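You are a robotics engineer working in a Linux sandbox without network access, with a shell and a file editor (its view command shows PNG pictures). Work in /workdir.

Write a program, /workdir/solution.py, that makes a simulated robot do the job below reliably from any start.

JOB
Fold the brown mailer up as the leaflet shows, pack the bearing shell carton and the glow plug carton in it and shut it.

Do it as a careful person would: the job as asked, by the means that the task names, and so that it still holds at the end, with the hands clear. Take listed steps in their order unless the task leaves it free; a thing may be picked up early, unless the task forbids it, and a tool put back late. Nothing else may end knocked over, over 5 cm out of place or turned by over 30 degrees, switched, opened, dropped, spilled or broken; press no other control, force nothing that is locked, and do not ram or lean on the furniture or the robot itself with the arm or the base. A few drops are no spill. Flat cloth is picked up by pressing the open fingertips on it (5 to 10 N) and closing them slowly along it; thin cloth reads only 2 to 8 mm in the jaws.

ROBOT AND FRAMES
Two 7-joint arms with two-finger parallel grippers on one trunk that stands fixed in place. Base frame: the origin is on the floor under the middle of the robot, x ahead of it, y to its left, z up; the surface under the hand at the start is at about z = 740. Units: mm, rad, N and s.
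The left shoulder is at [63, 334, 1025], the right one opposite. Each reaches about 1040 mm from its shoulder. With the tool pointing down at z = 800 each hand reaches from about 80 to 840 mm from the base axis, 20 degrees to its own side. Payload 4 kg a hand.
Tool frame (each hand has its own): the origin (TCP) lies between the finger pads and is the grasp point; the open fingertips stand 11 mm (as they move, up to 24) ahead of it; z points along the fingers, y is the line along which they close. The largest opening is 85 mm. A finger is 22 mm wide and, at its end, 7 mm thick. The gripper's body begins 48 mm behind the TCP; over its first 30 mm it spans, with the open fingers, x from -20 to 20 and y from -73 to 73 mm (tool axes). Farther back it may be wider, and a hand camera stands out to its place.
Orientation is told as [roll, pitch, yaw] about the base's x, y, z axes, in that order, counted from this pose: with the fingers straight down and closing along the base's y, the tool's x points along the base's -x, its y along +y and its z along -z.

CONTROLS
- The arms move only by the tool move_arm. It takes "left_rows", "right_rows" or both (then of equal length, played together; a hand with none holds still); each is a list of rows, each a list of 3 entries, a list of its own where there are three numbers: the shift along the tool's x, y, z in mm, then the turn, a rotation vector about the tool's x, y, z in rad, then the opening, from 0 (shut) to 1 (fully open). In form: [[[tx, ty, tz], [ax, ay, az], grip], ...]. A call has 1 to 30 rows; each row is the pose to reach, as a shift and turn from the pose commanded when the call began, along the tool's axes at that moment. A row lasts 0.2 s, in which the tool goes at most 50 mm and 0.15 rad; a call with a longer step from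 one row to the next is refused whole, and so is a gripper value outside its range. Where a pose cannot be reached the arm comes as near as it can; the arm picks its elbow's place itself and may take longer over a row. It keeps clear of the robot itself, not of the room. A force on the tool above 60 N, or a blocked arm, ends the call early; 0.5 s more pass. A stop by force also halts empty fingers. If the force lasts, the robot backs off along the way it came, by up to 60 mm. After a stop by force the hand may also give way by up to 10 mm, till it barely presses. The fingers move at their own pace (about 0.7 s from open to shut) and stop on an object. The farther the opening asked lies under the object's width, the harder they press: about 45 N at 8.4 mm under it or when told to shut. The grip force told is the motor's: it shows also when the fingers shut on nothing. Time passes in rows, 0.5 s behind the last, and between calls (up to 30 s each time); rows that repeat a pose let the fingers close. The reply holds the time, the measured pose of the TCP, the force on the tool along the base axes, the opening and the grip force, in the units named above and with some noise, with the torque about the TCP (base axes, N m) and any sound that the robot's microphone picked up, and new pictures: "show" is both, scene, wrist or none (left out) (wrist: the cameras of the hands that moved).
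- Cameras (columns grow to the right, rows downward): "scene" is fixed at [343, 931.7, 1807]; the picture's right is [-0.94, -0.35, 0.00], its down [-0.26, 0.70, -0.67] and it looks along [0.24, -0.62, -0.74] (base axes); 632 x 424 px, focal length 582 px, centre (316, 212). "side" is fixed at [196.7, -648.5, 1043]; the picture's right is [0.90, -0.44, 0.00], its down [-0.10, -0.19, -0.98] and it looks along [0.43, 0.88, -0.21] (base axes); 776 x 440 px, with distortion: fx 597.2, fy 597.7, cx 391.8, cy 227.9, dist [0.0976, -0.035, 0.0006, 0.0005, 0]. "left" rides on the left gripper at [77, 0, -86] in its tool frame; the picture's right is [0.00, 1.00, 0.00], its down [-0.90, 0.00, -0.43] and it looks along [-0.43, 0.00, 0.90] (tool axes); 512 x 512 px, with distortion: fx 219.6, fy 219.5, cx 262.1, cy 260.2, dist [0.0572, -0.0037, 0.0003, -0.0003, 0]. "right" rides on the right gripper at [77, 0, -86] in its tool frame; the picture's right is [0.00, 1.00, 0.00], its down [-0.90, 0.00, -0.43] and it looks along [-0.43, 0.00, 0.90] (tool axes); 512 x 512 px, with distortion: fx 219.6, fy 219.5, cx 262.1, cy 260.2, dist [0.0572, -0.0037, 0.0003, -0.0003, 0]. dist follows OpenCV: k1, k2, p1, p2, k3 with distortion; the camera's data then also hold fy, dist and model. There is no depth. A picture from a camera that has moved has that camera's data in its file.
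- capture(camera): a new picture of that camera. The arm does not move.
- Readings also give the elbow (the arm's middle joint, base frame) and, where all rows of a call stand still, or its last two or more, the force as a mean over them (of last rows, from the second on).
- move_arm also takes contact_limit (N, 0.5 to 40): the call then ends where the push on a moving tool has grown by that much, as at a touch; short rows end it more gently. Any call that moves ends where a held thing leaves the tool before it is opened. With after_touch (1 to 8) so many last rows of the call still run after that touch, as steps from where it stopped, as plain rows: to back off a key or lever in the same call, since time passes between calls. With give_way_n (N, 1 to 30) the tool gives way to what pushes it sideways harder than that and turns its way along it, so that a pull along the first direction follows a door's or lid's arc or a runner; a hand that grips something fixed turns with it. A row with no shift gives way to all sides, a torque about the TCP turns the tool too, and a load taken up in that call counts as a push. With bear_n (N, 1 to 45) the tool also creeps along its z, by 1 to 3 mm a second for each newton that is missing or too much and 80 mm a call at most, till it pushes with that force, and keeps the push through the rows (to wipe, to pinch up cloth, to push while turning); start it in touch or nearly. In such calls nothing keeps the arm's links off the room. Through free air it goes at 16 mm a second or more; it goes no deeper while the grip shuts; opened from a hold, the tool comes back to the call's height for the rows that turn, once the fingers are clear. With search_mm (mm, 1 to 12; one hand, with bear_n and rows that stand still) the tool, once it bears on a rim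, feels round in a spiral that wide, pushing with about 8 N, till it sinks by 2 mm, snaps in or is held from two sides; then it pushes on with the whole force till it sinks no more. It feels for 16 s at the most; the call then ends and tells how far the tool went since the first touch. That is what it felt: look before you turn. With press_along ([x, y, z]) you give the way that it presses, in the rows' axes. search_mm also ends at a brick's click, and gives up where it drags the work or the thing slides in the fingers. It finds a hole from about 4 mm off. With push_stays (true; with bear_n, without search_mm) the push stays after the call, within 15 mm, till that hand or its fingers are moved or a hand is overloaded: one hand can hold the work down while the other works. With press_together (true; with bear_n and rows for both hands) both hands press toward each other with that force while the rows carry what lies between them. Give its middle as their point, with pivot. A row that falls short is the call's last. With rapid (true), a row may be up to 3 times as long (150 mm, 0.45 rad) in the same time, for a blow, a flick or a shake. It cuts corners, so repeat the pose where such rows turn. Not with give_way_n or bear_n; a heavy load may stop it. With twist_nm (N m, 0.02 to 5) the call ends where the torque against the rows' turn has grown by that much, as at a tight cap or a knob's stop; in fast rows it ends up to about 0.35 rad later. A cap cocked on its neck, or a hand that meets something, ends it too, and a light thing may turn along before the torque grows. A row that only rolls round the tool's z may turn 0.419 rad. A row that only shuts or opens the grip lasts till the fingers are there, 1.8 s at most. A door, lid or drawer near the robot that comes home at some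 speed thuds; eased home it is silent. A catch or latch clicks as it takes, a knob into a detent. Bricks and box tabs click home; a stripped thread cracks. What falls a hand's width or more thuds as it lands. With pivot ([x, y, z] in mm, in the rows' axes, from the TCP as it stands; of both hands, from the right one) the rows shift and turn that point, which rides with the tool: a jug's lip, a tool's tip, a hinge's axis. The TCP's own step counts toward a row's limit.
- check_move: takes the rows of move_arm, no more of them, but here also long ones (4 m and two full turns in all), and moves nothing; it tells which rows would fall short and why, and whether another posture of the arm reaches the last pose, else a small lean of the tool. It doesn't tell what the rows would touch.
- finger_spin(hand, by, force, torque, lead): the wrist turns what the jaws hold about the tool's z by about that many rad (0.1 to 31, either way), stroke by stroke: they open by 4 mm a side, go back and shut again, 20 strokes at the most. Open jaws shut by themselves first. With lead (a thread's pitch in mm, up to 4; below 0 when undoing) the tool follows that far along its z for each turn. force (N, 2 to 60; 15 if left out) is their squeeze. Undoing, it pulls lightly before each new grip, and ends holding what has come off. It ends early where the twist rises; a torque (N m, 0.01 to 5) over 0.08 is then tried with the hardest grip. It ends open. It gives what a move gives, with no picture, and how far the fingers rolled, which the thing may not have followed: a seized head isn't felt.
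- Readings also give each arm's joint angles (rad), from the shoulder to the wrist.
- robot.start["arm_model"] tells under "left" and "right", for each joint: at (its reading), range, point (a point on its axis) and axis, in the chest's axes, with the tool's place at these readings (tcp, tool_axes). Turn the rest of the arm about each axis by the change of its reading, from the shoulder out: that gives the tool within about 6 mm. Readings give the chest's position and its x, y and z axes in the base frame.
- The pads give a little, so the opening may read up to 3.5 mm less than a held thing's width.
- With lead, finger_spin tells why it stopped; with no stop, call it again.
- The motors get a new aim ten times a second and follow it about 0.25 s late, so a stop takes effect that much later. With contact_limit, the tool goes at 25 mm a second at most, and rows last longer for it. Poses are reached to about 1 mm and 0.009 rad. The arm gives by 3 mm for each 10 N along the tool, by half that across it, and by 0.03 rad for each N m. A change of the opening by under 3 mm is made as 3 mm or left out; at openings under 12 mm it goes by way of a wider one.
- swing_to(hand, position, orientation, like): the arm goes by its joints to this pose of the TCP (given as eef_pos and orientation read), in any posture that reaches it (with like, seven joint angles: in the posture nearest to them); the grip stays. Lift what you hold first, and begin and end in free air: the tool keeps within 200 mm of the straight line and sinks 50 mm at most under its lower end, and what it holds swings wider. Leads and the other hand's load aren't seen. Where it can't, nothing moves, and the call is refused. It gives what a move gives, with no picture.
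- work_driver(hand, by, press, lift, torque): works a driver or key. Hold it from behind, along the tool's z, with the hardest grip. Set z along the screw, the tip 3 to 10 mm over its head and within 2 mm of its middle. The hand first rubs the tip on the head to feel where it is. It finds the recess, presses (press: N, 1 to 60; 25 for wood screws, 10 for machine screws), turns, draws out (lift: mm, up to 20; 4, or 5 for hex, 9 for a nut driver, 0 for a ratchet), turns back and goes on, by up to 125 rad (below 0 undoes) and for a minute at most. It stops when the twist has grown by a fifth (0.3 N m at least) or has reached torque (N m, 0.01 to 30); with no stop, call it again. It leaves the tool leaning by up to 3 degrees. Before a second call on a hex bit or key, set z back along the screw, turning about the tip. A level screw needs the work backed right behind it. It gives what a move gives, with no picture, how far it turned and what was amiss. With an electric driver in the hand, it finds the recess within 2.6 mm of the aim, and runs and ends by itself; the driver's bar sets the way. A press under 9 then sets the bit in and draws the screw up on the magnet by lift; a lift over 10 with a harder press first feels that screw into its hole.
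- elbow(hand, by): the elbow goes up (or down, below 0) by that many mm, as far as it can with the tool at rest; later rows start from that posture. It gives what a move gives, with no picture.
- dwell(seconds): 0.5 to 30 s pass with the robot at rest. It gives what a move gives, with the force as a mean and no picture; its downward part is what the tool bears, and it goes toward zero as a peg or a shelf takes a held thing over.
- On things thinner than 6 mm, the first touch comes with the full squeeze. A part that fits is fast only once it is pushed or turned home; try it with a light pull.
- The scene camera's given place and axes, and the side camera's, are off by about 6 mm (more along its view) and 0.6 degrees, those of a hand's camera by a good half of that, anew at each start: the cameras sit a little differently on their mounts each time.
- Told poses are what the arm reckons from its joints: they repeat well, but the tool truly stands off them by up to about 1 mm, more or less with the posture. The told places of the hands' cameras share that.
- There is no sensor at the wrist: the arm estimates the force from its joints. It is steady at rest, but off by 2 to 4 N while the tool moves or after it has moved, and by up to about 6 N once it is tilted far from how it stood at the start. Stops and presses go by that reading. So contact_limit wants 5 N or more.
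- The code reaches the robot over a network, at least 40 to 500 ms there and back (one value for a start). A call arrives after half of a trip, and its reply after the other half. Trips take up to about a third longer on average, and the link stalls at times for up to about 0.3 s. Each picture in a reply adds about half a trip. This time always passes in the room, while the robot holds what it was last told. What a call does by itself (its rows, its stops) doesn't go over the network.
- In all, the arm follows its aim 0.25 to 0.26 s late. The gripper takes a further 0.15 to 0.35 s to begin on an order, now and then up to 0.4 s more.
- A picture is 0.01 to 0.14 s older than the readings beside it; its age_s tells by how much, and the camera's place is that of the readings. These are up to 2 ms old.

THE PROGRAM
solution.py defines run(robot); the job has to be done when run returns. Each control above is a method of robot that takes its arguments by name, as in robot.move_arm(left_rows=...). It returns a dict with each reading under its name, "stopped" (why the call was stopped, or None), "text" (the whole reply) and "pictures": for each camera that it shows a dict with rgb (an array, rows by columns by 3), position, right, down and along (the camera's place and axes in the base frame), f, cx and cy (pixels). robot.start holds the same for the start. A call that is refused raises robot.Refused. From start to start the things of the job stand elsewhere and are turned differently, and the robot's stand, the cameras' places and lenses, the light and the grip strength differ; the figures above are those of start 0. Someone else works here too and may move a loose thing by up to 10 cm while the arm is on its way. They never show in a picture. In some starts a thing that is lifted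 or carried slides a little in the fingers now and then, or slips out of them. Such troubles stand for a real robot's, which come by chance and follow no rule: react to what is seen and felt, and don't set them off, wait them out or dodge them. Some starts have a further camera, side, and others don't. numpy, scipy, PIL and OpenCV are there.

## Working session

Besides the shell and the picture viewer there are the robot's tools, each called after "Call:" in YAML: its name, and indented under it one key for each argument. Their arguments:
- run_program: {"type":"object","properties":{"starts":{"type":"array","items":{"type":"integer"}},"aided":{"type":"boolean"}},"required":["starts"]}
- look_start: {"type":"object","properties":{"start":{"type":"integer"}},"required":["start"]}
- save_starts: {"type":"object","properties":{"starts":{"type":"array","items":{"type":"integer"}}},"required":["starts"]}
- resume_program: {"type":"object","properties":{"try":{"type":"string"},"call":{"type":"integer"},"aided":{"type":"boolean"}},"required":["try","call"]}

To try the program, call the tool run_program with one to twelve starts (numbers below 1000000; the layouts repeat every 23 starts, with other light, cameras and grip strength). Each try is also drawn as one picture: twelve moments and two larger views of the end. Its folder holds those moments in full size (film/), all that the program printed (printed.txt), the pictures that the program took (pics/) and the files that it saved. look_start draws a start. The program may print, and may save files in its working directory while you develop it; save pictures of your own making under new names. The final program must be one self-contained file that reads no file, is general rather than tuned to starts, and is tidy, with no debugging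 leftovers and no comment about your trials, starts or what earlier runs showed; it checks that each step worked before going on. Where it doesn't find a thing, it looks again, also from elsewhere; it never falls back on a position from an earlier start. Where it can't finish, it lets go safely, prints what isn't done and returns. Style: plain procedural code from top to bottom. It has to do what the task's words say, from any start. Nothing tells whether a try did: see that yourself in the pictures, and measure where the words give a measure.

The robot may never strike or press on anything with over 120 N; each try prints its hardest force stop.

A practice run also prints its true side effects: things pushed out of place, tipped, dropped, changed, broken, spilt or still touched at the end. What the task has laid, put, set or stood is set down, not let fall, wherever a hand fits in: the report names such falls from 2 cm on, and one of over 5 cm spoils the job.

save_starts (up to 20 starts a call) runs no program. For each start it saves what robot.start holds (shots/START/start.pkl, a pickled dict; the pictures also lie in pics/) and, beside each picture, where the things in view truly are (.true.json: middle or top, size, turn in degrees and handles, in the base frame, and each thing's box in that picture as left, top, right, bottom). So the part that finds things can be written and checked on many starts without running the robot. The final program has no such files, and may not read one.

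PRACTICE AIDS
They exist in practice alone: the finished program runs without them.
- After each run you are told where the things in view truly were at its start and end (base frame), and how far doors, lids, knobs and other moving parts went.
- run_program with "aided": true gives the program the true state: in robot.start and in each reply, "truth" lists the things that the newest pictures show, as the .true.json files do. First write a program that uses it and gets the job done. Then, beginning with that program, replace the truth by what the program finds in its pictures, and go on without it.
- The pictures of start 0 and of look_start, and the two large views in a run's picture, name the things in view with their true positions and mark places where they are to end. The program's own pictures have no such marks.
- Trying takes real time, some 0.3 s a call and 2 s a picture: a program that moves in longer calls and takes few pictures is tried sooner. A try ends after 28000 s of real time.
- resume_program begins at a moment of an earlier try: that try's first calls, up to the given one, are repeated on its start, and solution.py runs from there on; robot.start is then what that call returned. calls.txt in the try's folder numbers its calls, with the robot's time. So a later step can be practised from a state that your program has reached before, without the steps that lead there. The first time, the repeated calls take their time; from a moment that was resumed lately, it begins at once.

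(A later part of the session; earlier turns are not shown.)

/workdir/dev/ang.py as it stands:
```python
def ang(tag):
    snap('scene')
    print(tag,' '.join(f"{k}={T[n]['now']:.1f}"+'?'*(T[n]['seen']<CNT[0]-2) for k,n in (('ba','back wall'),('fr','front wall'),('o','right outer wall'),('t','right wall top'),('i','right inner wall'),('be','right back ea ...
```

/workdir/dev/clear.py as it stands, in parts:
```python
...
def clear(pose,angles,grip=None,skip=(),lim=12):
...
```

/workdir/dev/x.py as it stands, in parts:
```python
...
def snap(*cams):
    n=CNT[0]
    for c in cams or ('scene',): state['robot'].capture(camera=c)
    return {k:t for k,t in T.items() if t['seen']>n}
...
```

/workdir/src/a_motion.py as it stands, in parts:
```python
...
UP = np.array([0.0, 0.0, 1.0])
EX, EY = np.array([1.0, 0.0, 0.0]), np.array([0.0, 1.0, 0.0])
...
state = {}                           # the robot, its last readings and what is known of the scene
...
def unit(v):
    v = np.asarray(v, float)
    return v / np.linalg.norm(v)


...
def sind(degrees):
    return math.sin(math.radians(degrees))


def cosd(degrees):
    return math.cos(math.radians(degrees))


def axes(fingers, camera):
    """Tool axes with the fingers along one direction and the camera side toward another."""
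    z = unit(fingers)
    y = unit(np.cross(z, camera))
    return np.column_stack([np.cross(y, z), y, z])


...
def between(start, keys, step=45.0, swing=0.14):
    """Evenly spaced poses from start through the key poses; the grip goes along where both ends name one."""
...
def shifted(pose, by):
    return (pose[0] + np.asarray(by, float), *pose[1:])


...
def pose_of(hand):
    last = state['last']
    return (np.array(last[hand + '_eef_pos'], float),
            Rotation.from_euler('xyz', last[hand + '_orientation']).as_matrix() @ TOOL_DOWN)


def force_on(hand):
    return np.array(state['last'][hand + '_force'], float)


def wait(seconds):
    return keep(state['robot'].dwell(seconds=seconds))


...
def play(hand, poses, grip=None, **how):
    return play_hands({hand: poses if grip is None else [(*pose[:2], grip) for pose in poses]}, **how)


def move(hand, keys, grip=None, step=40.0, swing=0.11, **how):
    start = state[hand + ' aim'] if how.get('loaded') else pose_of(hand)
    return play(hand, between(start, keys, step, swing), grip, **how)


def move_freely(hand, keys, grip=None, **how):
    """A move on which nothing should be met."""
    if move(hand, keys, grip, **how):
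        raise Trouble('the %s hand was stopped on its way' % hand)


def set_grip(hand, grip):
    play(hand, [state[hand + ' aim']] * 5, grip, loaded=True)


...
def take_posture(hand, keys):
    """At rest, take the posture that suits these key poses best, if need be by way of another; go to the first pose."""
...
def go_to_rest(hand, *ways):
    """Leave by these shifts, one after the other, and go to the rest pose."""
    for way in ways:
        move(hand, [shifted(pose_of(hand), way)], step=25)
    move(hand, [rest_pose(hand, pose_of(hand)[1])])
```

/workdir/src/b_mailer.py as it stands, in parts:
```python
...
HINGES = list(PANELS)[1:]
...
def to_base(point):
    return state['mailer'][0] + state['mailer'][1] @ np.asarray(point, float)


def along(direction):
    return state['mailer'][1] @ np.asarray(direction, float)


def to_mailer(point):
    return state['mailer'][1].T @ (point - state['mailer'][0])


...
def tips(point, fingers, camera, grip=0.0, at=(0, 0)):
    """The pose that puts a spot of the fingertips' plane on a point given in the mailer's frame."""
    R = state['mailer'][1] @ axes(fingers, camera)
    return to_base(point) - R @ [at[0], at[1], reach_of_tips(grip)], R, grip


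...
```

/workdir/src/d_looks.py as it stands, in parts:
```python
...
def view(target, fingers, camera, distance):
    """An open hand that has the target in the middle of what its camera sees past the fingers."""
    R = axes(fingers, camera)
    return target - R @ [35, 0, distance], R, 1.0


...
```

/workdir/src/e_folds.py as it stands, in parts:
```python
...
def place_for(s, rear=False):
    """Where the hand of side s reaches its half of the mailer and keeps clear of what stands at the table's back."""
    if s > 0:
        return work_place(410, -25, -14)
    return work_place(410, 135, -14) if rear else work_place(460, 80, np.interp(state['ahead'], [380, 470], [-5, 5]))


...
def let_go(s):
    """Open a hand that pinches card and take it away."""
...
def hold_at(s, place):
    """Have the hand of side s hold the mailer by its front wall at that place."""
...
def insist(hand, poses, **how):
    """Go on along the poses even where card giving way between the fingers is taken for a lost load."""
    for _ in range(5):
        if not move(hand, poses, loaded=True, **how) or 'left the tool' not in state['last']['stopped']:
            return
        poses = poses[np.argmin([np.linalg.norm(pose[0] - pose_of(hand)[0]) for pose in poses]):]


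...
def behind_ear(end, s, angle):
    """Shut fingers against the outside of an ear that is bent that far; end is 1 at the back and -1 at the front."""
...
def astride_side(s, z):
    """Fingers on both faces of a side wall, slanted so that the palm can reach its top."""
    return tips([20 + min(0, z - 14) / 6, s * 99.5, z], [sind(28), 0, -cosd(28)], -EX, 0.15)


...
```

Call:
resume_program:
  try: "048_start6"
  call: 256
  aided: true

```text
start 6: the program ran to its end; ended at 625 s after 25 calls; force stops 0; side effects: spares front is still touched; spares right side is still touched; spares right inner is still touched; picture: runs/051_start6/film.png
truly, at the start (base frame, mm): brown mailer middle [501.0, 14.0, 741.0], turned -104.0 degrees; bearing shell carton middle [423.0, -357.0, 750.0], turned 4.0 degrees; brown mailer inside top [505.0, 13.0, 743.0], turned -104.0 degrees; glow plug carton middle [567.0, 432.0, 751.0], turned -157.0 degrees; brown mailer left inner wall middle [554.0, 219.0, 741.0], turned to 0.0 degrees (shut 90.0, open 0.0); brown mailer left wall top middle [545.0, 184.0, 741.0], turned to 0.0 degrees (shut 90.0, open 0.0); brown mailer left front ear middle [440.0, 163.0, 741.0], turned to -0.0 degrees (shut 90.0, open 0.0); brown mailer left outer wall middle [536.0, 147.0, 741.0], turned to 0.0 degrees (shut 90.0, open 0.0); brown mailer right wall top middle [458.0, -155.0, 741.0], turned to 0.0 degrees (shut 90.0, open 0.0); brown mailer right outer wall middle [467.0, -119.0, 741.0], turned to 0.0 degrees (shut 90.0, open 0.0); brown mailer right inner wall middle [448.0, -191.0, 741.0], turned to 0.0 degrees (shut 90.0, open 0.0); brown mailer right front ear middle [376.0, -86.0, 741.0], turned to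 -0.0 degrees (shut 90.0, open 0.0); brown mailer right back ear middle [563.0, -135.0, 741.0], turned to 0.0 degrees (shut 90.0, open 0.0); brown mailer left back ear middle [627.0, 115.0, 741.0], turned to 0.0 degrees (shut 90.0, open 0.0); brown mailer front wall middle [407.0, 39.0, 741.0], turned to 0.0 degrees (shut 90.0, open 0.0); brown mailer back wall middle [596.0, -10.0, 741.0], turned to -0.0 degrees (shut 90.0, open 0.0)
truly, at the end (base frame, mm): brown mailer middle [462.0, 78.0, 744.0], turned -90.0 degrees; bearing shell carton middle [459.0, -459.0, 750.0], turned 4.0 degrees; brown mailer inside top [466.0, 78.0, 745.0], turned -90.0 degrees; glow plug carton middle [458.0, 492.0, 751.0], turned -157.0 degrees; brown mailer right inner wall middle [462.0, -18.0, 781.0], turned to 111.7 degrees (shut 90.0, open 0.0); brown mailer right outer wall middle [462.0, -25.0, 778.0], turned to 89.9 degrees (shut 90.0, open 0.0); brown mailer right back ear middle [501.0, -22.0, 780.0], turned to 89.6 degrees (shut 90.0, open 0.0); brown mailer right wall top middle [462.0, -22.0, 813.0], turned to 65.8 degrees (shut 90.0, open 0.0); brown mailer right front ear middle [426.0, -22.0, 777.0], turned to 89.6 degrees (shut 90.0, open 0.0); brown mailer front wall middle [397.0, 78.0, 777.0], turned to 88.0 degrees (shut 90.0, open 0.0); brown mailer left front ear middle [425.0, 182.0, 777.0], turned to 82.4 degrees (shut 90.0, open 0.0); brown mailer back wall middle [530.0, 78.0, 778.0], turned to 83.4 degrees (shut 90.0, open 0.0); brown mailer right lid wing middle [540.0, -39.0, 875.0], turned to 1.2 degrees (shut 90.0, open 0.0); brown mailer left back ear middle [501.0, 184.0, 779.0], turned to 78.3 degrees (shut 90.0, open 0.0); brown mailer left outer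 wall middle [462.0, 215.0, 744.0], turned to 0.5 degrees (shut 90.0, open 0.0); brown mailer lid middle [540.0, 78.0, 874.0], turned to 0.2 degrees (shut 90.0, open 0.0)
truly, parts that move: brown mailer left inner wall turns from 90 (shut) to 0 (open) degrees: 0 at the start, 0 to 0 on the way, 0 at the end; brown mailer left wall top turns from 90 (shut) to 0 (open) degrees: 0 at the start, 0 to 0 on the way, 0 at the end; brown mailer left front ear turns from 90 (shut) to 0 (open) degrees: -0 at the start, -0 to 82.4 on the way, 82.4 at the end; brown mailer left outer wall turns from 90 (shut) to 0 (open) degrees: 0 at the start, 0 to 0.6 on the way, 0.5 at the end; brown mailer right wall top turns from 90 (shut) to 0 (open) degrees: 0 at the start, 0 to 70.4 on the way, 65.8 at the end; brown mailer right outer wall turns from 90 (shut) to 0 (open) degrees: 0 at the start, 0 to 90.4 on the way, 89.9 at the end; brown mailer right inner wall turns from 90 (shut) to 0 (open) degrees: 0 at the start, 0 to 120.4 on the way, 111.7 at the end; brown mailer right front ear turns from 90 (shut) to 0 (open) degrees: -0 at the start, -0 to 89.9 on the way, 89.6 at the end
start ba=82.3 fr=87.2 o=90.3 t=54.3 i=120.1 be=89.9 fe=89.9 F [-2. -1.  4.] g 13.4 c 0 tip [ 20.3 -98.5  26.1] 
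z17 ba=82.4 fr=87.2 o=90.3 t=55.4 i=120.3 be=89.9 fe=89.9 F [-1.  0.  3.] g 13.1 c 0 tip [  19.5 -100.2   16.9] 
pinch ba=82.6 fr=87.3 o=90.4 t=59.5 i=120.1 be=90.0 fe=89.9 F [-1. -4.  1.] g 9.6 c 0 tip [  20.3 -100.4   16.4] 
z5 ba=82.9 fr=87.7 o=90.2 t=63.9 i=111.6 be=89.8 fe=89.8 F [-3. -5. 19.] g 13.4 c 0 tip [ 20.  -99.   14.5] 
z-3 ba=83.3 fr=87.7 o=90.2 t=69.5 i=105.7 be=89.8 fe=89.8 F [-2. -7. 33.] g 14.4 c 0 tip [ 19.8 -98.3  13.7] 
0.12 ba=83.4 fr=87.8 o=89.9 t=70.1 i=105.4 be=89.6 fe=89.6 F [-1. -7. 34.] g 14.4 c 0 tip [ 19.4 -98.1  13.2] 
z-3 ba=83.4 fr=87.6 o=89.9 t=65.2 i=111.8 be=89.6 fe=89.6 F [ 2. -1.  4.] g 14.1 c 0 tip [ 18.8 -99.8  14.5] 
z-8 ba=83.4 fr=87.6 o=89.8 t=70.4 i=106.7 be=89.6 fe=89.6 F [-1. -7. 41.] g 12.8 c 0 tip [ 20.  -99.3  13.5] 
0.15 ba=83.4 fr=87.7 o=89.8 t=70.4 i=106.7 be=89.6 fe=89.6 F [-1. -7. 40.] g 12.8 c 0 tip [ 20.  -99.   13.4] 
z-3 ba=83.4 fr=87.7 o=89.7 t=70.4 i=106.6 be=89.5 fe=89.6 F [-0. -4. 32.] g 12.5 c 0 tip [ 19.8 -99.1  13.3] 
up ba=83.4 fr=88.0 o=89.9 t=65.8 i=111.7 be=89.6 fe=89.6 F [-2. -2.  0.] g 11.5 c 0 tip [  20.3 -100.5   19.1]
```

```bash
cd /workdir; cat > dev/e6.py <<'E'
def trial(robot):
    s=-1; hand='right'; state['clicks']=0; state['right grip']=.15
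    def at(z,g): return (*astride_side(s,z)[:2],g)
    insist(hand,[at(17,.15)],step=2.5)
    set_grip(hand,0); wait(1); ang('pinch')
    for z in (8,0,-8):
        play(hand,between(state['right aim'],[at(z,0)[:2]],2.5),0,loaded=True); ang('shut z%d'%z)
    let_go(1)
    take_posture('left',[view(to_base([10,-95,25]),along([0.1,-1,-0.75]),along(EY+UP),190)])
    state['robot'].capture(camera='left'); ang('look')
    set_grip(hand,.15); wait(1); insist(hand,[astride_side(s,-3)],step=2.5); ang('0.15 z-3')
    state['robot'].capture(camera='left')
E
./rs 048_start6 243 dev/ang.py dev/e6.py
```

```text
ok
```

Call:
resume_program:
  try: "048_start6"
  call: 256
  aided: true

```text
start 6: the program ran to its end; ended at 638 s after 24 calls; force stops 0; side effects: spares right side is still touched; spares right roll is still touched; picture: runs/052_start6/film.png
truly, at the start (base frame, mm): brown mailer middle [501.0, 14.0, 741.0], turned -104.0 degrees; bearing shell carton middle [423.0, -357.0, 750.0], turned 4.0 degrees; brown mailer inside top [505.0, 13.0, 743.0], turned -104.0 degrees; glow plug carton middle [567.0, 432.0, 751.0], turned -157.0 degrees; brown mailer left inner wall middle [554.0, 219.0, 741.0], turned to 0.0 degrees (shut 90.0, open 0.0); brown mailer left wall top middle [545.0, 184.0, 741.0], turned to 0.0 degrees (shut 90.0, open 0.0); brown mailer left front ear middle [440.0, 163.0, 741.0], turned to -0.0 degrees (shut 90.0, open 0.0); brown mailer left outer wall middle [536.0, 147.0, 741.0], turned to 0.0 degrees (shut 90.0, open 0.0); brown mailer right wall top middle [458.0, -155.0, 741.0], turned to 0.0 degrees (shut 90.0, open 0.0); brown mailer right outer wall middle [467.0, -119.0, 741.0], turned to 0.0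 degrees (shut 90.0, open 0.0); brown mailer right inner wall middle [448.0, -191.0, 741.0], turned to 0.0 degrees (shut 90.0, open 0.0); brown mailer right front ear middle [376.0, -86.0, 741.0], turned to -0.0 degrees (shut 90.0, open 0.0); brown mailer right back ear middle [563.0, -135.0, 741.0], turned to 0.0 degrees (shut 90.0, open 0.0); brown mailer left back ear middle [627.0, 115.0, 741.0], turned to 0.0 degrees (shut 90.0, open 0.0); brown mailer front wall middle [407.0, 39.0, 741.0], turned to 0.0 degrees (shut 90.0, open 0.0); brown mailer back wall middle [596.0, -10.0, 741.0], turned to -0.0 degrees (shut 90.0, open 0.0)
truly, at the end (base frame, mm): brown mailer middle [463.0, 81.0, 741.0], turned -90.0 degrees; bearing shell carton middle [459.0, -459.0, 750.0], turned 4.0 degrees; brown mailer inside top [467.0, 81.0, 743.0], turned -90.0 degrees; glow plug carton middle [458.0, 492.0, 751.0], turned -157.0 degrees; brown mailer right inner wall middle [463.0, -15.0, 776.0], turned to 87.2 degrees (shut 90.0, open 0.0); brown mailer right outer wall middle [463.0, -22.0, 776.0], turned to 90.3 degrees (shut 90.0, open 0.0); brown mailer right back ear middle [499.0, -19.0, 775.0], turned to 90.0 degrees (shut 90.0, open 0.0); brown mailer right wall top middle [463.0, -18.0, 809.0], turned to 92.7 degrees (shut 90.0, open 0.0); brown mailer right front ear middle [427.0, -19.0, 775.0], turned to 90.0 degrees (shut 90.0, open 0.0); brown mailer left front ear middle [426.0, 185.0, 775.0], turned to 82.4 degrees (shut 90.0, open 0.0); brown mailer left back ear middle [500.0, 187.0, 775.0], turned to 78.3 degrees (shut 90.0, open 0.0); brown mailer left lid wing middle [533.0, 198.0, 873.0], turned to -4.1 degrees (shut 90.0, open 0.0); brown mailer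 front wall middle [398.0, 81.0, 775.0], turned to 88.0 degrees (shut 90.0, open 0.0); brown mailer back wall middle [528.0, 81.0, 776.0], turned to 88.0 degrees (shut 90.0, open 0.0); brown mailer lid middle [531.0, 81.0, 872.0], turned to 0.2 degrees (shut 90.0, open 0.0); brown mailer right lid wing middle [531.0, -37.0, 873.0], turned to 1.2 degrees (shut 90.0, open 0.0)
truly, parts that move: brown mailer left inner wall turns from 90 (shut) to 0 (open) degrees: 0 at the start, 0 to 0 on the way, 0 at the end; brown mailer left wall top turns from 90 (shut) to 0 (open) degrees: 0 at the start, 0 to 0 on the way, 0 at the end; brown mailer left front ear turns from 90 (shut) to 0 (open) degrees: -0 at the start, -0 to 82.4 on the way, 82.4 at the end; brown mailer left outer wall turns from 90 (shut) to 0 (open) degrees: 0 at the start, 0 to 0.6 on the way, 0.5 at the end; brown mailer right wall top turns from 90 (shut) to 0 (open) degrees: 0 at the start, 0 to 93.1 on the way, 92.7 at the end; brown mailer right outer wall turns from 90 (shut) to 0 (open) degrees: 0 at the start, 0 to 90.4 on the way, 90.3 at the end; brown mailer right inner wall turns from 90 (shut) to 0 (open) degrees: 0 at the start, 0 to 120.4 on the way, 87.2 at the end; brown mailer right front ear turns from 90 (shut) to 0 (open) degrees: -0 at the start, -0 to 90 on the way, 90 at the end
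pinch ba=82.5 fr=87.4 o=90.4 t=59.5 i=120.1 be=90.0 fe=89.9 F [-1. -5.  2.] g 9.6 c 0 tip [  20.4 -100.3   16.7] 
shut z8 ba=82.6 fr=87.4 o=90.4 t=60.1 i=119.5 be=90.0 fe=90.0 F [-3. -7. 17.] g 9.6 c 0 tip [  20.5 -100.2   16.4] 
shut z0 ba=82.8 fr=87.4 o=90.3 t=61.4 i=118.3 be=90.0 fe=90.0 F [-3. -8. 30.] g 9.6 c 0 tip [  21.  -100.3   15.8] 
shut z-8 ba=83.1 fr=87.5 o=90.3 t=68.8 i=111.2 be=89.9 fe=89.8 F [ -2. -11.  42.] g 9.6 c 0 tip [  21.  -100.    14.7] 
look ba=88.0 fr=88.0 o=89.8 t=93.1 i=87.3 be=89.6 fe=89.6 F [-0. -7. 36.] g 9.9 c 2 tip [ 20.2 -99.1  11.4] 
0.15 z-3 ba=88.0 fr=88.0 o=90.3 t=92.7 i=87.2 be=90.0 fe=90.0 F [ 0. -1. 28.] g 12.8 c 2 tip [ 20.4 -96.8  11.1]
```

```bash
cd /workdir; ./lg 052_start6 1 24; grep -n heard runs/052_start6/log.txt | cut -c1-200; ls runs/052_start6/pics
```

```text
#1 start hand: both l tip [-65.3, 41.6, 33.2] F [3.4, -0.6, -2.3] gap 3.2 r tip [20.2, -98.4, 26.1] F [-2.2, -1.7, 4.3] gap 13.4
#1 dwell seconds: 0.5 l tip [-65.4, 41.5, 33.4] F [3.2, -0.7, -2.2] gap 3.2 r tip [20.6, -98.5, 25.7] F [-1.6, -1.1, 4.1] gap 13.4
#2 right: 4 r tip [19.8, -99.8, 16.6] F [-0.4, -1.3, 2.7] gap 13.1
#3 right: 5 r tip [20.7, -100.3, 16.3] F [-0.8, -4.6, 1.6] gap 9.6
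#4 dwell seconds: 1 l tip [-65.6, 42.0, 33.5] F [2.7, 1.9, -2.2] gap 3.2 r tip [20.7, -100.3, 16.3] F [-0.7, -4.5, 1.5] gap 9.6
#6 right: 4 r tip [20.7, -100.2, 15.9] F [-2.7, -7.2, 16.7] gap 9.6
#8 right: 4 r tip [21.2, -100.3, 15.3] F [-2.7, -8.3, 30.4] gap 9.6
#10 right: 4 r tip [21.2, -100.0, 14.2] F [-2.1, -10.5, 42.0] gap 9.6
#12 left: 5 l tip [-66.2, 41.5, 34.3] F [1.7, 0.7, -1.5] gap 33.9
#13 left: 3 heard: click, click NOTE 13 heard: click, click l tip [-68.8, 53.3, 103.9] F [1.3, 0.6, -1.7] gap 33.9
#14 left: 6 l tip [-66.9, 53.0, 233.1] F [0.7, 1.0, -1.6] gap 33.9
#15 left: 5 l tip [-50.1, 162.0, 363.1] F [1.1, 0.5, -1.3] gap 33.9
#16 swing_to hand: left,  rating 0.3569294210536516 l tip [-38.5, -45.3, 490.8] F [1.7, 0.4, -0.8] gap 33.9
#17 left: 11 l tip [-21.5, 63.5, 106.8] F [3.2, 0.4, 0.0] gap 85.1
#20 right: 5 r tip [20.7, -98.3, 11.4] F [-2.0, -0.9, 4.4] gap 12.8
#21 dwell seconds: 1 l tip [-21.1, 63.6, 106.8] F [2.5, 0.9, 0.3] gap 85.1 r tip [20.7, -98.3, 11.4] F [-2.0, -0.8, 4.5] gap 12.8
#22 right: 3 r tip [20.6, -96.8, 10.7] F [0.1, -1.4, 27.6] gap 12.8
26:#13 move_arm t=613.7 {'left_rows': 3} heard: click, click
27:NOTE 13 heard: click, click
304_scene.json
304_scene.png
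306_scene.json
306_scene.png
308_scene.json
308_scene.png
310_scene.json
310_scene.png
317_left.json
317_left.png
318_scene.json
318_scene.png
322_scene.json
322_scene.png
323_left.json
323_left.png
```

```bash
cd /workdir; cat > dev/e6.py <<'E'
def trial(robot):
    s=-1; hand='right'; state['clicks']=0; state['right grip']=.15
    def at(z,g): return (*astride_side(s,z)[:2],g)
    insist(hand,[at(17,.15)],step=2.5)
    G=.08
    set_grip(hand,G); wait(1); ang('pinch %.0f'%state['last']['right_gripper_force'])
    for z in (5,-3,-8):
        play(hand,between(state['right aim'],[at(z,0)[:2]],2.5),G,loaded=True); ang('z%d'%z)
        wait(2); ang(' +2s')
        if state['clicks']: break
    wait(3); ang(' +3s')
    play(hand,between(state['right aim'],[at(13,0)[:2]],2.5),G,loaded=True); ang('up')
    set_grip(hand,.3); wait(1); ang('open')
E
./rs 048_start6 243 dev/ang.py dev/e6.py
```

```text
ok
```

Call:
resume_program:
  try: "048_start6"
  call: 256
  aided: true

```text
start 6: the program ran to its end; ended at 625 s after 20 calls; force stops 0; side effects: spares front is still touched; spares right roll is still touched; picture: runs/053_start6/film.png
truly, at the start (base frame, mm): brown mailer middle [501.0, 14.0, 741.0], turned -104.0 degrees; bearing shell carton middle [423.0, -357.0, 750.0], turned 4.0 degrees; brown mailer inside top [505.0, 13.0, 743.0], turned -104.0 degrees; glow plug carton middle [567.0, 432.0, 751.0], turned -157.0 degrees; brown mailer left inner wall middle [554.0, 219.0, 741.0], turned to 0.0 degrees (shut 90.0, open 0.0); brown mailer left wall top middle [545.0, 184.0, 741.0], turned to 0.0 degrees (shut 90.0, open 0.0); brown mailer left front ear middle [440.0, 163.0, 741.0], turned to -0.0 degrees (shut 90.0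, open 0.0); brown mailer left outer wall middle [536.0, 147.0, 741.0], turned to 0.0 degrees (shut 90.0, open 0.0); brown mailer right wall top middle [458.0, -155.0, 741.0], turned to 0.0 degrees (shut 90.0, open 0.0); brown mailer right outer wall middle [467.0, -119.0, 741.0], turned to 0.0 degrees (shut 90.0, open 0.0); brown mailer right inner wall middle [448.0, -191.0, 741.0], turned to 0.0 degrees (shut 90.0, open 0.0); brown mailer right front ear middle [376.0, -86.0, 741.0], turned to -0.0 degrees (shut 90.0, open 0.0); brown mailer right back ear middle [563.0, -135.0, 741.0], turned to 0.0 degrees (shut 90.0, open 0.0); brown mailer left back ear middle [627.0, 115.0, 741.0], turned to 0.0 degrees (shut 90.0, open 0.0); brown mailer front wall middle [407.0, 39.0, 741.0], turned to 0.0 degrees (shut 90.0, open 0.0); brown mailer back wall middle [596.0, -10.0, 741.0], turned to -0.0 degrees (shut 90.0, open 0.0)
truly, at the end (base frame, mm): brown mailer middle [462.0, 78.0, 742.0], turned -90.0 degrees; bearing shell carton middle [459.0, -459.0, 750.0], turned 4.0 degrees; brown mailer inside top [466.0, 78.0, 744.0], turned -90.0 degrees; glow plug carton middle [458.0, 492.0, 751.0], turned -157.0 degrees; brown mailer right inner wall middle [462.0, -19.0, 777.0], turned to 99.2 degrees (shut 90.0, open 0.0); brown mailer right outer wall middle [462.0, -26.0, 776.0], turned to 89.7 degrees (shut 90.0, open 0.0); brown mailer right back ear middle [498.0, -22.0, 775.0], turned to 89.6 degrees (shut 90.0, open 0.0); brown mailer right wall top middle [462.0, -22.0, 810.0], turned to 80.1 degrees (shut 90.0, open 0.0); brown mailer right front ear middle [425.0, -22.0, 775.0], turned to 89.6 degrees (shut 90.0, open 0.0); brown mailer front wall middle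 [397.0, 78.0, 776.0], turned to 88.0 degrees (shut 90.0, open 0.0); brown mailer left front ear middle [425.0, 182.0, 776.0], turned to 82.4 degrees (shut 90.0, open 0.0); brown mailer back wall middle [527.0, 78.0, 776.0], turned to 87.9 degrees (shut 90.0, open 0.0); brown mailer right lid wing middle [530.0, -40.0, 873.0], turned to 1.2 degrees (shut 90.0, open 0.0); brown mailer left back ear middle [499.0, 184.0, 776.0], turned to 78.3 degrees (shut 90.0, open 0.0); brown mailer left outer wall middle [462.0, 216.0, 743.0], turned to 0.5 degrees (shut 90.0, open 0.0); brown mailer lid middle [530.0, 77.0, 872.0], turned to 0.2 degrees (shut 90.0, open 0.0)
truly, parts that move: brown mailer left inner wall turns from 90 (shut) to 0 (open) degrees: 0 at the start, 0 to 0 on the way, 0 at the end; brown mailer left wall top turns from 90 (shut) to 0 (open) degrees: 0 at the start, 0 to 0 on the way, 0 at the end; brown mailer left front ear turns from 90 (shut) to 0 (open) degrees: -0 at the start, -0 to 82.4 on the way, 82.4 at the end; brown mailer left outer wall turns from 90 (shut) to 0 (open) degrees: 0 at the start, 0 to 0.6 on the way, 0.5 at the end; brown mailer right wall top turns from 90 (shut) to 0 (open) degrees: 0 at the start, 0 to 81.2 on the way, 80.1 at the end; brown mailer right outer wall turns from 90 (shut) to 0 (open) degrees: 0 at the start, 0 to 90.4 on the way, 89.7 at the end; brown mailer right inner wall turns from 90 (shut) to 0 (open) degrees: 0 at the start, 0 to 120.2 on the way, 99.2 at the end; brown mailer right front ear turns from 90 (shut) to 0 (open) degrees: -0 at the start, -0 to 90 on the way, 89.6 at the end
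pinch 7 ba=82.6 fr=87.4 o=90.4 t=60.1 i=119.5 be=90.0 fe=90.0 F [-0. -4.  1.] g 9.6 c 0 tip [  20.6 -100.2   16.7] 
z5 ba=82.7 fr=87.4 o=90.3 t=61.0 i=118.7 be=90.0 fe=90.0 F [-1. -7. 21.] g 9.6 c 0 tip [  20.8 -100.3   15.5] 
 +2s ba=83.0 fr=87.6 o=90.2 t=63.7 i=116.1 be=89.9 fe=89.8 F [-1. -6. 20.] g 9.6 c 0 tip [  20.8 -100.2   15.2] 
z-3 ba=83.3 fr=87.6 o=90.2 t=70.4 i=109.7 be=89.8 fe=89.8 F [-2. -8. 33.] g 9.6 c 0 tip [ 20.7 -99.9  14.3] 
 +2s ba=87.7 fr=87.8 o=90.0 t=80.1 i=100.2 be=89.6 fe=89.6 F [-1. -7. 31.] g 9.6 c 2 tip [ 20.7 -99.5  12.9] 
 +3s ba=87.8 fr=87.8 o=90.0 t=80.9 i=99.4 be=89.6 fe=89.6 F [-1. -7. 31.] g 9.9 c 2 tip [ 20.8 -99.3  12.8] 
up ba=87.8 fr=87.9 o=89.7 t=81.2 i=99.1 be=89.6 fe=89.6 F [-0. -4.  2.] g 9.6 c 2 tip [  19.9 -100.3   13.2] 
open ba=87.9 fr=88.0 o=89.7 t=80.1 i=99.2 be=89.6 fe=89.6 F [-1.  1.  3.] g 25.3 c 2 tip [ 19.8 -99.9  13.7]
```

```bash
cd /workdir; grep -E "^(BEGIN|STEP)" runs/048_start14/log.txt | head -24
cat > dev/e7.py <<'E'
def ang(tag,hand='left'):
    snap('scene')
    print(tag,' '.join(f"{k}={T[n]['now']:.1f}"+'?'*(T[n]['seen']<CNT[0]-2) for k,n in (('ba','back wall'),('fr','front wall'),('be',hand+' back ear'),('fe',hand+' front ear')) if n in T),'F',(state['mailer'][1].T@force_on(hand)).round(),'tip',to_mailer(pose_of(hand)[0]+24*pose_of(hand)[1][:,2]).round(1),state['last']['stopped'] or '')
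def trial(robot):
    end,s=-1,1; hand='left'
    ang('start')
    hold_at(-s, place_for(s, rear=end > 0))
    start = shifted(behind_ear(end, s, 0), along([end * 38, 0, 0]))
    sweep = [behind_ear(end, s, angle) for angle in np.linspace(0, 146, 12)]
    take_posture(hand, [shifted(start, along([0, s * 100, 130])), start, *sweep])
    move_freely(hand, [start]); ang('beside')
    for a,b in ((0,6),(6,8),(8,10),(10,12)):
        move_freely(hand, sweep[a:b], step=12); ang('sweep %d'%(146/11*(b-1)))
    wait(5); ang('held')
    for angle in (125, 100, 80):
        move(hand, [behind_ear(end, s, angle)], step=20); ang('back %d'%angle)
    move(hand, [shifted(pose_of(hand), along([0, s * 30, 10]))], step=25); ang('out')
    go_to_rest(hand, along([0, s * 90, 120])); ang('rest')
E
```

```text
BEGIN survey 0
STEP survey #38  |458 59 9
BEGIN set_aside bear 38
STEP set_aside bear #57  |458 59 9
BEGIN set_aside glow 57
STEP set_aside glow #76  |458 59 9
BEGIN fold_front_wall 76
STEP fold_front_wall #111 fr=86 feL=-13 feR=-13 |450 61 8
BEGIN fold_back_wall 111
STEP fold_back_wall #148 ba=82 beL=-12 wL=-3 beR=-12 |421 1 -7
BEGIN fold_ear 1 1 148
STEP fold_ear 1 1 #169 ba=77 beL=84 |419 -22 -15
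BEGIN fold_ear -1 1 169
STEP fold_ear -1 1 #184 beL=67 feL=83 |418 -22 -15
BEGIN fold_ear 1 -1 184
STEP fold_ear 1 -1 #222 beR=86 |421 136 -14
BEGIN fold_ear -1 -1 222
STEP fold_ear -1 -1 #243 beR=76 feR=82 |458 78 0
BEGIN fold_side -1 243
STEP fold_side -1 #281 ba=88 beR=90 feR=90 iR=92 oR=90 tR=87 |460 79 0
BEGIN fold_side 1 281
STEP fold_side 1 #361 fr=88 oL=5 tL=22 |419 -28 -14
BEGIN fold_side 1 361
STEP fold_side 1 #419 beL=84 iL=54 tL=79 |434 -36 -16
```

```bash
cd /workdir; ./rs 048_start14 169 dev/e7.py
```

```text
ok
```

Call:
resume_program:
  try: "048_start14"
  call: 168
  aided: true

```text
start 14: the program ran to its end; ended at 415 s after 27 calls; force stops 0; side effects: spares front is still touched; picture: runs/054_start14/film.png
truly, at the start (base frame, mm): brown mailer middle [458.0, 59.0, 741.0], turned -81.0 degrees; bearing shell carton middle [620.0, -166.0, 750.0], turned -162.0 degrees; brown mailer inside top [462.0, 60.0, 743.0], turned -81.0 degrees; glow plug carton middle [434.0, 416.0, 751.0], turned 26.0 degrees; brown mailer right inner wall middle [490.0, -150.0, 741.0], turned to 0.0 degrees (shut 90.0, open 0.0); brown mailer right wall top middle [484.0, -114.0, 741.0], turned to 0.0 degrees (shut 90.0, open 0.0); brown mailer right outer wall middle [479.0, -77.0, 741.0], turned to 0.0 degrees (shut 90.0, open 0.0); brown mailer right back ear middle [573.0, -54.0, 741.0], turned to 0.0 degrees (shut 90.0, open 0.0); brown mailer right front ear middle [382.0, -83.0, 741.0], turned to -0.0 degrees (shut 90.0, open 0.0); brown mailer left inner wall middle [427.0, 268.0, 741.0], turned to 0.0 degrees (shut 90.0, open 0.0); brown mailer left wall top middle [432.0, 232.0, 741.0], turned to 0.0 degrees (shut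 90.0, open 0.0); brown mailer left outer wall middle [438.0, 195.0, 741.0], turned to 0.0 degrees (shut 90.0, open 0.0); brown mailer left back ear middle [535.0, 201.0, 741.0], turned to 0.0 degrees (shut 90.0, open 0.0); brown mailer right lid wing middle [669.0, -28.0, 741.0], turned to 0.0 degrees (shut 90.0, open 0.0); brown mailer left front ear middle [344.0, 172.0, 741.0], turned to -0.0 degrees (shut 90.0, open 0.0); brown mailer back wall middle [556.0, 74.0, 741.0], turned to -0.0 degrees (shut 90.0, open 0.0)
truly, at the end (base frame, mm): brown mailer middle [419.0, -22.0, 742.0], turned -105.0 degrees; bearing shell carton middle [464.0, -459.0, 750.0], turned -162.0 degrees; brown mailer inside top [423.0, -23.0, 743.0], turned -105.0 degrees; glow plug carton middle [464.0, 491.0, 751.0], turned 27.0 degrees; brown mailer front wall middle [356.0, -6.0, 775.0], turned to 88.0 degrees (shut 90.0, open 0.0); brown mailer right front ear middle [318.0, -128.0, 774.0], turned to -12.1 degrees (shut 90.0, open 0.0); brown mailer right outer wall middle [384.0, -155.0, 742.0], turned to 0.3 degrees (shut 90.0, open 0.0); brown mailer back wall middle [488.0, -40.0, 775.0], turned to 77.1 degrees (shut 90.0, open 0.0); brown mailer right wall top middle [375.0, -191.0, 742.0], turned to 1.1 degrees (shut 90.0, open 0.0); brown mailer left front ear middle [409.0, 87.0, 775.0], turned to 82.7 degrees (shut 90.0, open 0.0); brown mailer right back ear middle [461.0, -165.0, 772.0], turned to -11.4 degrees (shut 90.0, open 0.0); brown mailer lid middle [508.0, -45.0, 869.0], turned to 1.1 degrees (shut 90.0, open 0.0); brown mailer right inner wall middle [366.0, -227.0, 743.0], turned to 1.1 degrees (shut 90.0, open 0.0); brown mailer right lid wing middle [478.0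, -159.0, 870.0], turned to 1.2 degrees (shut 90.0, open 0.0); brown mailer left back ear middle [491.0, 74.0, 779.0], turned to 67.3 degrees (shut 90.0, open 0.0); brown mailer left outer wall middle [453.0, 111.0, 742.0], turned to 0.0 degrees (shut 90.0, open 0.0)
truly, parts that move: brown mailer right inner wall turns from 90 (shut) to 0 (open) degrees: 0 at the start, 0 to 2.2 on the way, 1.1 at the end; brown mailer right wall top turns from 90 (shut) to 0 (open) degrees: 0 at the start, 0 to 2.5 on the way, 1.1 at the end; brown mailer right outer wall turns from 90 (shut) to 0 (open) degrees: 0 at the start, -0.2 to 5.5 on the way, 0.3 at the end; brown mailer right back ear turns from 90 (shut) to 0 (open) degrees: 0 at the start, -11.4 to 4.8 on the way, -11.4 at the end; brown mailer right front ear turns from 90 (shut) to 0 (open) degrees: -0 at the start, -27.9 to -0 on the way, -12.1 at the end; brown mailer left inner wall turns from 90 (shut) to 0 (open) degrees: 0 at the start, 0 to 0.3 on the way, 0.2 at the end; brown mailer left wall top turns from 90 (shut) to 0 (open) degrees: 0 at the start, 0 to 0.8 on the way, 0.8 at the end; brown mailer left outer wall turns from 90 (shut) to 0 (open) degrees: 0 at the start, 0 to 0.3 on the way, 0 at the end
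start ba=77.4 fr=88.0 be=84.2 fe=-12.0 F [-1. -0.  1.] tip [-70.7 118.  419.6] 
beside ba=77.4 fr=88.0 be=84.2 fe=-12.0 F [ 1. -0.  0.] tip [-111.8  145.3   24.1] 
sweep 66 ba=77.4 fr=87.9 be=84.2 fe=66.0 F [-2.  2. -1.] tip [-26.3 130.1  24.4] 
sweep 92 ba=77.4 fr=88.0 be=84.2 fe=94.4 F [-0.  1. -2.] tip [-17.4 107.6  24.3] 
sweep 119 ba=77.3 fr=88.0 be=85.5 fe=119.1 F [0. 1. 0.] tip [-18.3  87.   24.3] 
sweep 146 ba=77.3 fr=88.0 be=85.0 fe=142.8 F [1. 1. 1.] tip [-29.   68.2  24.4] 
held ba=77.3 fr=88.0 be=84.7 fe=142.3 F [1. 0. 1.] tip [-28.7  68.5  24.3] 
back 125 ba=77.2 fr=88.0 be=75.5 fe=124.0 F [-0. -1.  0.] tip [-19.1  82.4  23.9] 
back 100 ba=77.2 fr=88.0 be=67.3 fe=100.9 F [ 0. -1.  1.] tip [-17.2 102.9  24.2] 
back 80 ba=77.2 fr=88.0 be=67.3 fe=82.9 F [ 1. -1. -0.] tip [-21.  118.7  24. ] 
out ba=77.2 fr=88.0 be=67.3 fe=82.7 F [1. 0. 0.] tip [-20.6 148.8  34. ] 
rest ba=77.1 fr=88.0 be=67.3 fe=82.7 F [-1. -1.  1.] tip [-132.6   96.5  434.9]
```

```bash
cd /workdir; cat dev/clear.py; cat dev/o11.py | head -30
```

```text
def boxpts(x,y,d,st=4):
    g=[np.linspace(a,b,max(2,int(abs(b-a)/st)+1)) for a,b in (x,y,d)]
    P=np.stack(np.meshgrid(*g),-1).reshape(-1,3); e=sum((P[:,i]==g[i][0])|(P[:,i]==g[i][-1]) for i in range(3)); return P[e>0]
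def gripper(grip):
    w=42.5*grip; tip=reach_of_tips(grip); out={}
    for s in (1,-1):
        P=np.vstack([boxpts((-11,11),(w,w+np.interp(d,[0,38,54],[7,13,25])),(tip-d-2,tip-d),3) for d in range(0,38,2)]); P[:,1]*=s; out['pad%+d'%s]=P
        K=[]
        for d in range(38,100,3):
            z=tip-d; o=np.interp(z,[-76,-65+25*grip,tip-54,tip-38],[61+12*grip,61+12*grip,min(73,w+25),w+13]); 
            K.append(boxpts((-20,20) if d>50 else (-13,13),(w if z>-48 else 0,o),(z-1,z)))
        P=np.vstack(K); P[:,1]*=s; out['knuckle%+d'%s]=P
    a=np.linspace(0,6.3,60); out['body']=np.vstack([np.c_[45*np.cos(a),45*np.sin(a),a*0+z] for z in range(-80,-300,-5)]+[np.c_[30*np.cos(a),30*np.sin(a),a*0-78]])
    out['box']=boxpts((-52,-20),(-25,25),(-150,-80)); out['cam']=boxpts((45,97),(-17,17),(-118,-72)); out['module']=boxpts((30,75),(-48,48),(-190,-150))
    return out
def clear(pose,angles,grip=None,skip=(),lim=12):
    grip=pose[2] if len(pose)>2 else grip or 0; pl=fold(angles); res=[]
    for part,P in gripper(grip).items():
        Q=(P@pose[1].T+pose[0]-state['mailer'][0])@state['mailer'][1]
        if Q[:,2].min()<(24 if 'pad' not in part else 2): res.append((Q[:,2].min(),part,'table'))
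        for name,(par,pt,ax,ol) in PANELS.items():
            R,t=pl[name]; L=(Q-t)@R; L=L[np.abs(L[:,2]-1.5)<lim+2]
            if not len(L): continue
            o=np.array(ol,float); a=o; b=np.roll(o,-1,0); e=b-a; v=L[:,None,:2]-a
            tt=np.clip((v*e).sum(2)/(e*e).sum(1),0,1); dd=np.linalg.norm(v-tt[...,None]*e,axis=2).min(1)
            cr=((a[:,1]>L[:,None,1])!=(b[:,1]>L[:,None,1]))&(L[:,None,0]<a[:,0]+(L[:,None,1]-a[:,1])*e[:,0]/(e[:,1]+1e-9))
            dd[cr.sum(1)%2==1]=0; d=np.hypot(dd,np.maximum(0,np.abs(L[:,2]-1.5)-1.5)).min()
            if d<lim: res.append((d,part,name if isinstance(name,str) else name[0]+'%+d'%name[1]))
    return ' '.join(f'{p}/{n}={d:.0f}' for d,p,n in sorted(res,key=lambda r:r[0]) if not any(k in n for k in skip))
# reach and clearance of the back wall job over flat places: o11.py edge "[places]"
exec(open('/workdir/dev/o6.py').read().split('def one(n)')[0])
def one(c):
    edge=int(sys.argv[1]); load_start(0); f=state['robot']; f.Refused=KeyboardInterrupt; place=(np.array([c[0],c[1],740.]),turn(UP,c[2]))
    state.update(holder=0,packed=[],locked=[],expected={},mailer=place,angles={**dict.fromkeys(HINGES,0.),'front':85})
    globals().update(look_at_mailer=lambda *a:0,check_place=lambda *a:0,flat_place=lambda:place,pinches=lambda h:True); old=f.move_arm
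    def mv(**k):
        r=old(**k); r['stopped']=None; return r
    f.move_arm=mv; fold_back_wall(); w=f.worst; k=min((k for k in w if 'go_to_rest' not in k or 'miss' in k),key=w.get); g=min(gaps(np.vstack(PTS),edge))
    return min(w[k],g[0]/400),f'{c} {w[k]:.2f}{k.split()[0]} {g[0]:.0f}{g[1]}'
import multiprocessing as mp
with mp.Pool(2,maxtasksperchild=1) as p:
    for r in sorted(p.map(one,eval(sys.argv[2]),1),reverse=True)[:7]: print(r[1])
```

```bash
cd /workdir; cat > dev/o12.py <<'E'
exec(open('/workdir/dev/off.py').read())
state['mailer']=(np.array([0,0,0.]),np.eye(3))
def be(end,s,angle,z,lean,r=46,out=.62):
    ear = np.array([-end * sind(angle), s * cosd(angle), 0]); outward = np.array([end * cosd(angle), s * sind(angle), 0])
    fingers = -unit([lean, s * out, 0.76])
    half = 1.5 + np.abs(outward @ axes(fingers, s * EY)) @ [11, 7, 0]
    return tips(np.array([end * 64, s * 99.5, z]) + r * ear + half * outward, fingers, s * EY)
for z,lean,r in ((24,.1,46),(42,.1,46),(42,0,46),(42,0,40),(42,-.1,42),(46,0,40)):
    print(z,lean,r)
    for a in (0,40,90,105,120,133,146):
        A={**dict.fromkeys(HINGES,0),'front':88,'back':77,('back ear',1):85,('front ear',1):a}
        print('   ',a,clear(be(-1,1,a,z,lean,r),A,lim=22,skip=('table','base','outer','top','inner')))
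E
python dev/o12.py
```

```text
24 0.1 46
    0 pad+1/front ear+1=0 pad-1/front ear+1=2 knuckle+1/front ear+1=9 knuckle-1/front ear+1=9
    40 pad+1/front ear+1=0 pad-1/front ear+1=5 knuckle+1/front ear+1=14 knuckle-1/front ear+1=18
    90 pad+1/front ear+1=0 pad-1/front ear+1=0 pad+1/back ear+1=20
    105 pad-1/front ear+1=0 pad+1/front ear+1=2 knuckle+1/back ear+1=16 pad+1/back ear+1=17 knuckle-1/front ear+1=22
    120 pad-1/front ear+1=1 pad+1/front ear+1=4 knuckle+1/back ear+1=10 pad+1/back ear+1=17 knuckle-1/front ear+1=19
    133 pad-1/front ear+1=1 pad+1/front ear+1=5 knuckle+1/back ear+1=8 knuckle-1/front ear+1=16 pad+1/back ear+1=20
    146 pad-1/front ear+1=1 pad+1/front ear+1=7 knuckle+1/back ear+1=9 knuckle-1/front ear+1=12 knuckle-1/front=14
42 0.1 46
    0 pad+1/front ear+1=0 pad-1/front ear+1=4
    40 pad+1/front ear+1=0 pad-1/front ear+1=4
    90 pad+1/front ear+1=0 pad-1/front ear+1=0
    105 pad-1/front ear+1=0 pad+1/front ear+1=2 pad+1/back ear+1=21
    120 pad-1/front ear+1=1 pad+1/front ear+1=4 knuckle+1/back ear+1=20 pad+1/back ear+1=21
    133 pad-1/front ear+1=1 pad+1/front ear+1=6 knuckle+1/back ear+1=20
    146 pad-1/front ear+1=1 pad+1/front ear+1=7 knuckle-1/front ear+1=19 knuckle+1/back ear+1=20 knuckle-1/front=22
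42 0 46
    0 pad+1/front ear+1=0 pad-1/front ear+1=5
    40 pad+1/front ear+1=0 pad-1/front ear+1=4
    90 pad+1/front ear+1=0 pad-1/front ear+1=0
    105 pad-1/front ear+1=0 pad+1/front ear+1=2 pad+1/back ear+1=21
    120 pad-1/front ear+1=1 pad+1/front ear+1=4
    133 pad-1/front ear+1=1 pad+1/front ear+1=6 knuckle-1/front ear+1=20
    146 pad-1/front ear+1=1 pad+1/front ear+1=7 knuckle-1/front ear+1=16 knuckle-1/front=17
42 0 40
    0 pad+1/front ear+1=0 pad-1/front ear+1=5 knuckle+1/front ear+1=19 knuckle-1/front ear+1=20
    40 pad+1/front ear+1=0 pad-1/front ear+1=4
    90 pad+1/front ear+1=0 pad-1/front ear+1=0
    105 pad-1/front ear+1=0 pad+1/front ear+1=2
    120 pad-1/front ear+1=1 pad+1/front ear+1=4
    133 pad-1/front ear+1=1 pad+1/front ear+1=6 knuckle-1/front ear+1=20
    146 pad-1/front ear+1=1 pad+1/front ear+1=7 knuckle-1/front ear+1=16 knuckle-1/front=16 pad-1/front=20
42 -0.1 42
    0 pad+1/front ear+1=0 pad-1/front ear+1=6 knuckle+1/front ear+1=21
    40 pad+1/front ear+1=0 pad-1/front ear+1=4
    90 pad+1/front ear+1=0 pad-1/front ear+1=0
    105 pad-1/front ear+1=0 pad+1/front ear+1=2
    120 pad-1/front ear+1=1 pad+1/front ear+1=4 knuckle-1/front ear+1=20
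    133 pad-1/front ear+1=1 pad+1/front ear+1=6 knuckle-1/front ear+1=17 knuckle-1/front=20
    146 pad-1/front ear+1=1 pad+1/front ear+1=7 knuckle-1/front=12 knuckle-1/front ear+1=13 pad-1/front=18
46 0 40
    0 pad+1/front ear+1=0 pad-1/front ear+1=5
    40 pad+1/front ear+1=0 pad-1/front ear+1=4
    90 pad+1/front ear+1=0 pad-1/front ear+1=0
    105 pad-1/front ear+1=0 pad+1/front ear+1=2
    120 pad-1/front ear+1=1 pad+1/front ear+1=4
    133 pad-1/front ear+1=1 pad+1/front ear+1=6
    146 pad-1/front ear+1=1 pad+1/front ear+1=7 knuckle-1/front ear+1=18 knuckle-1/front=18 pad-1/front=21
```

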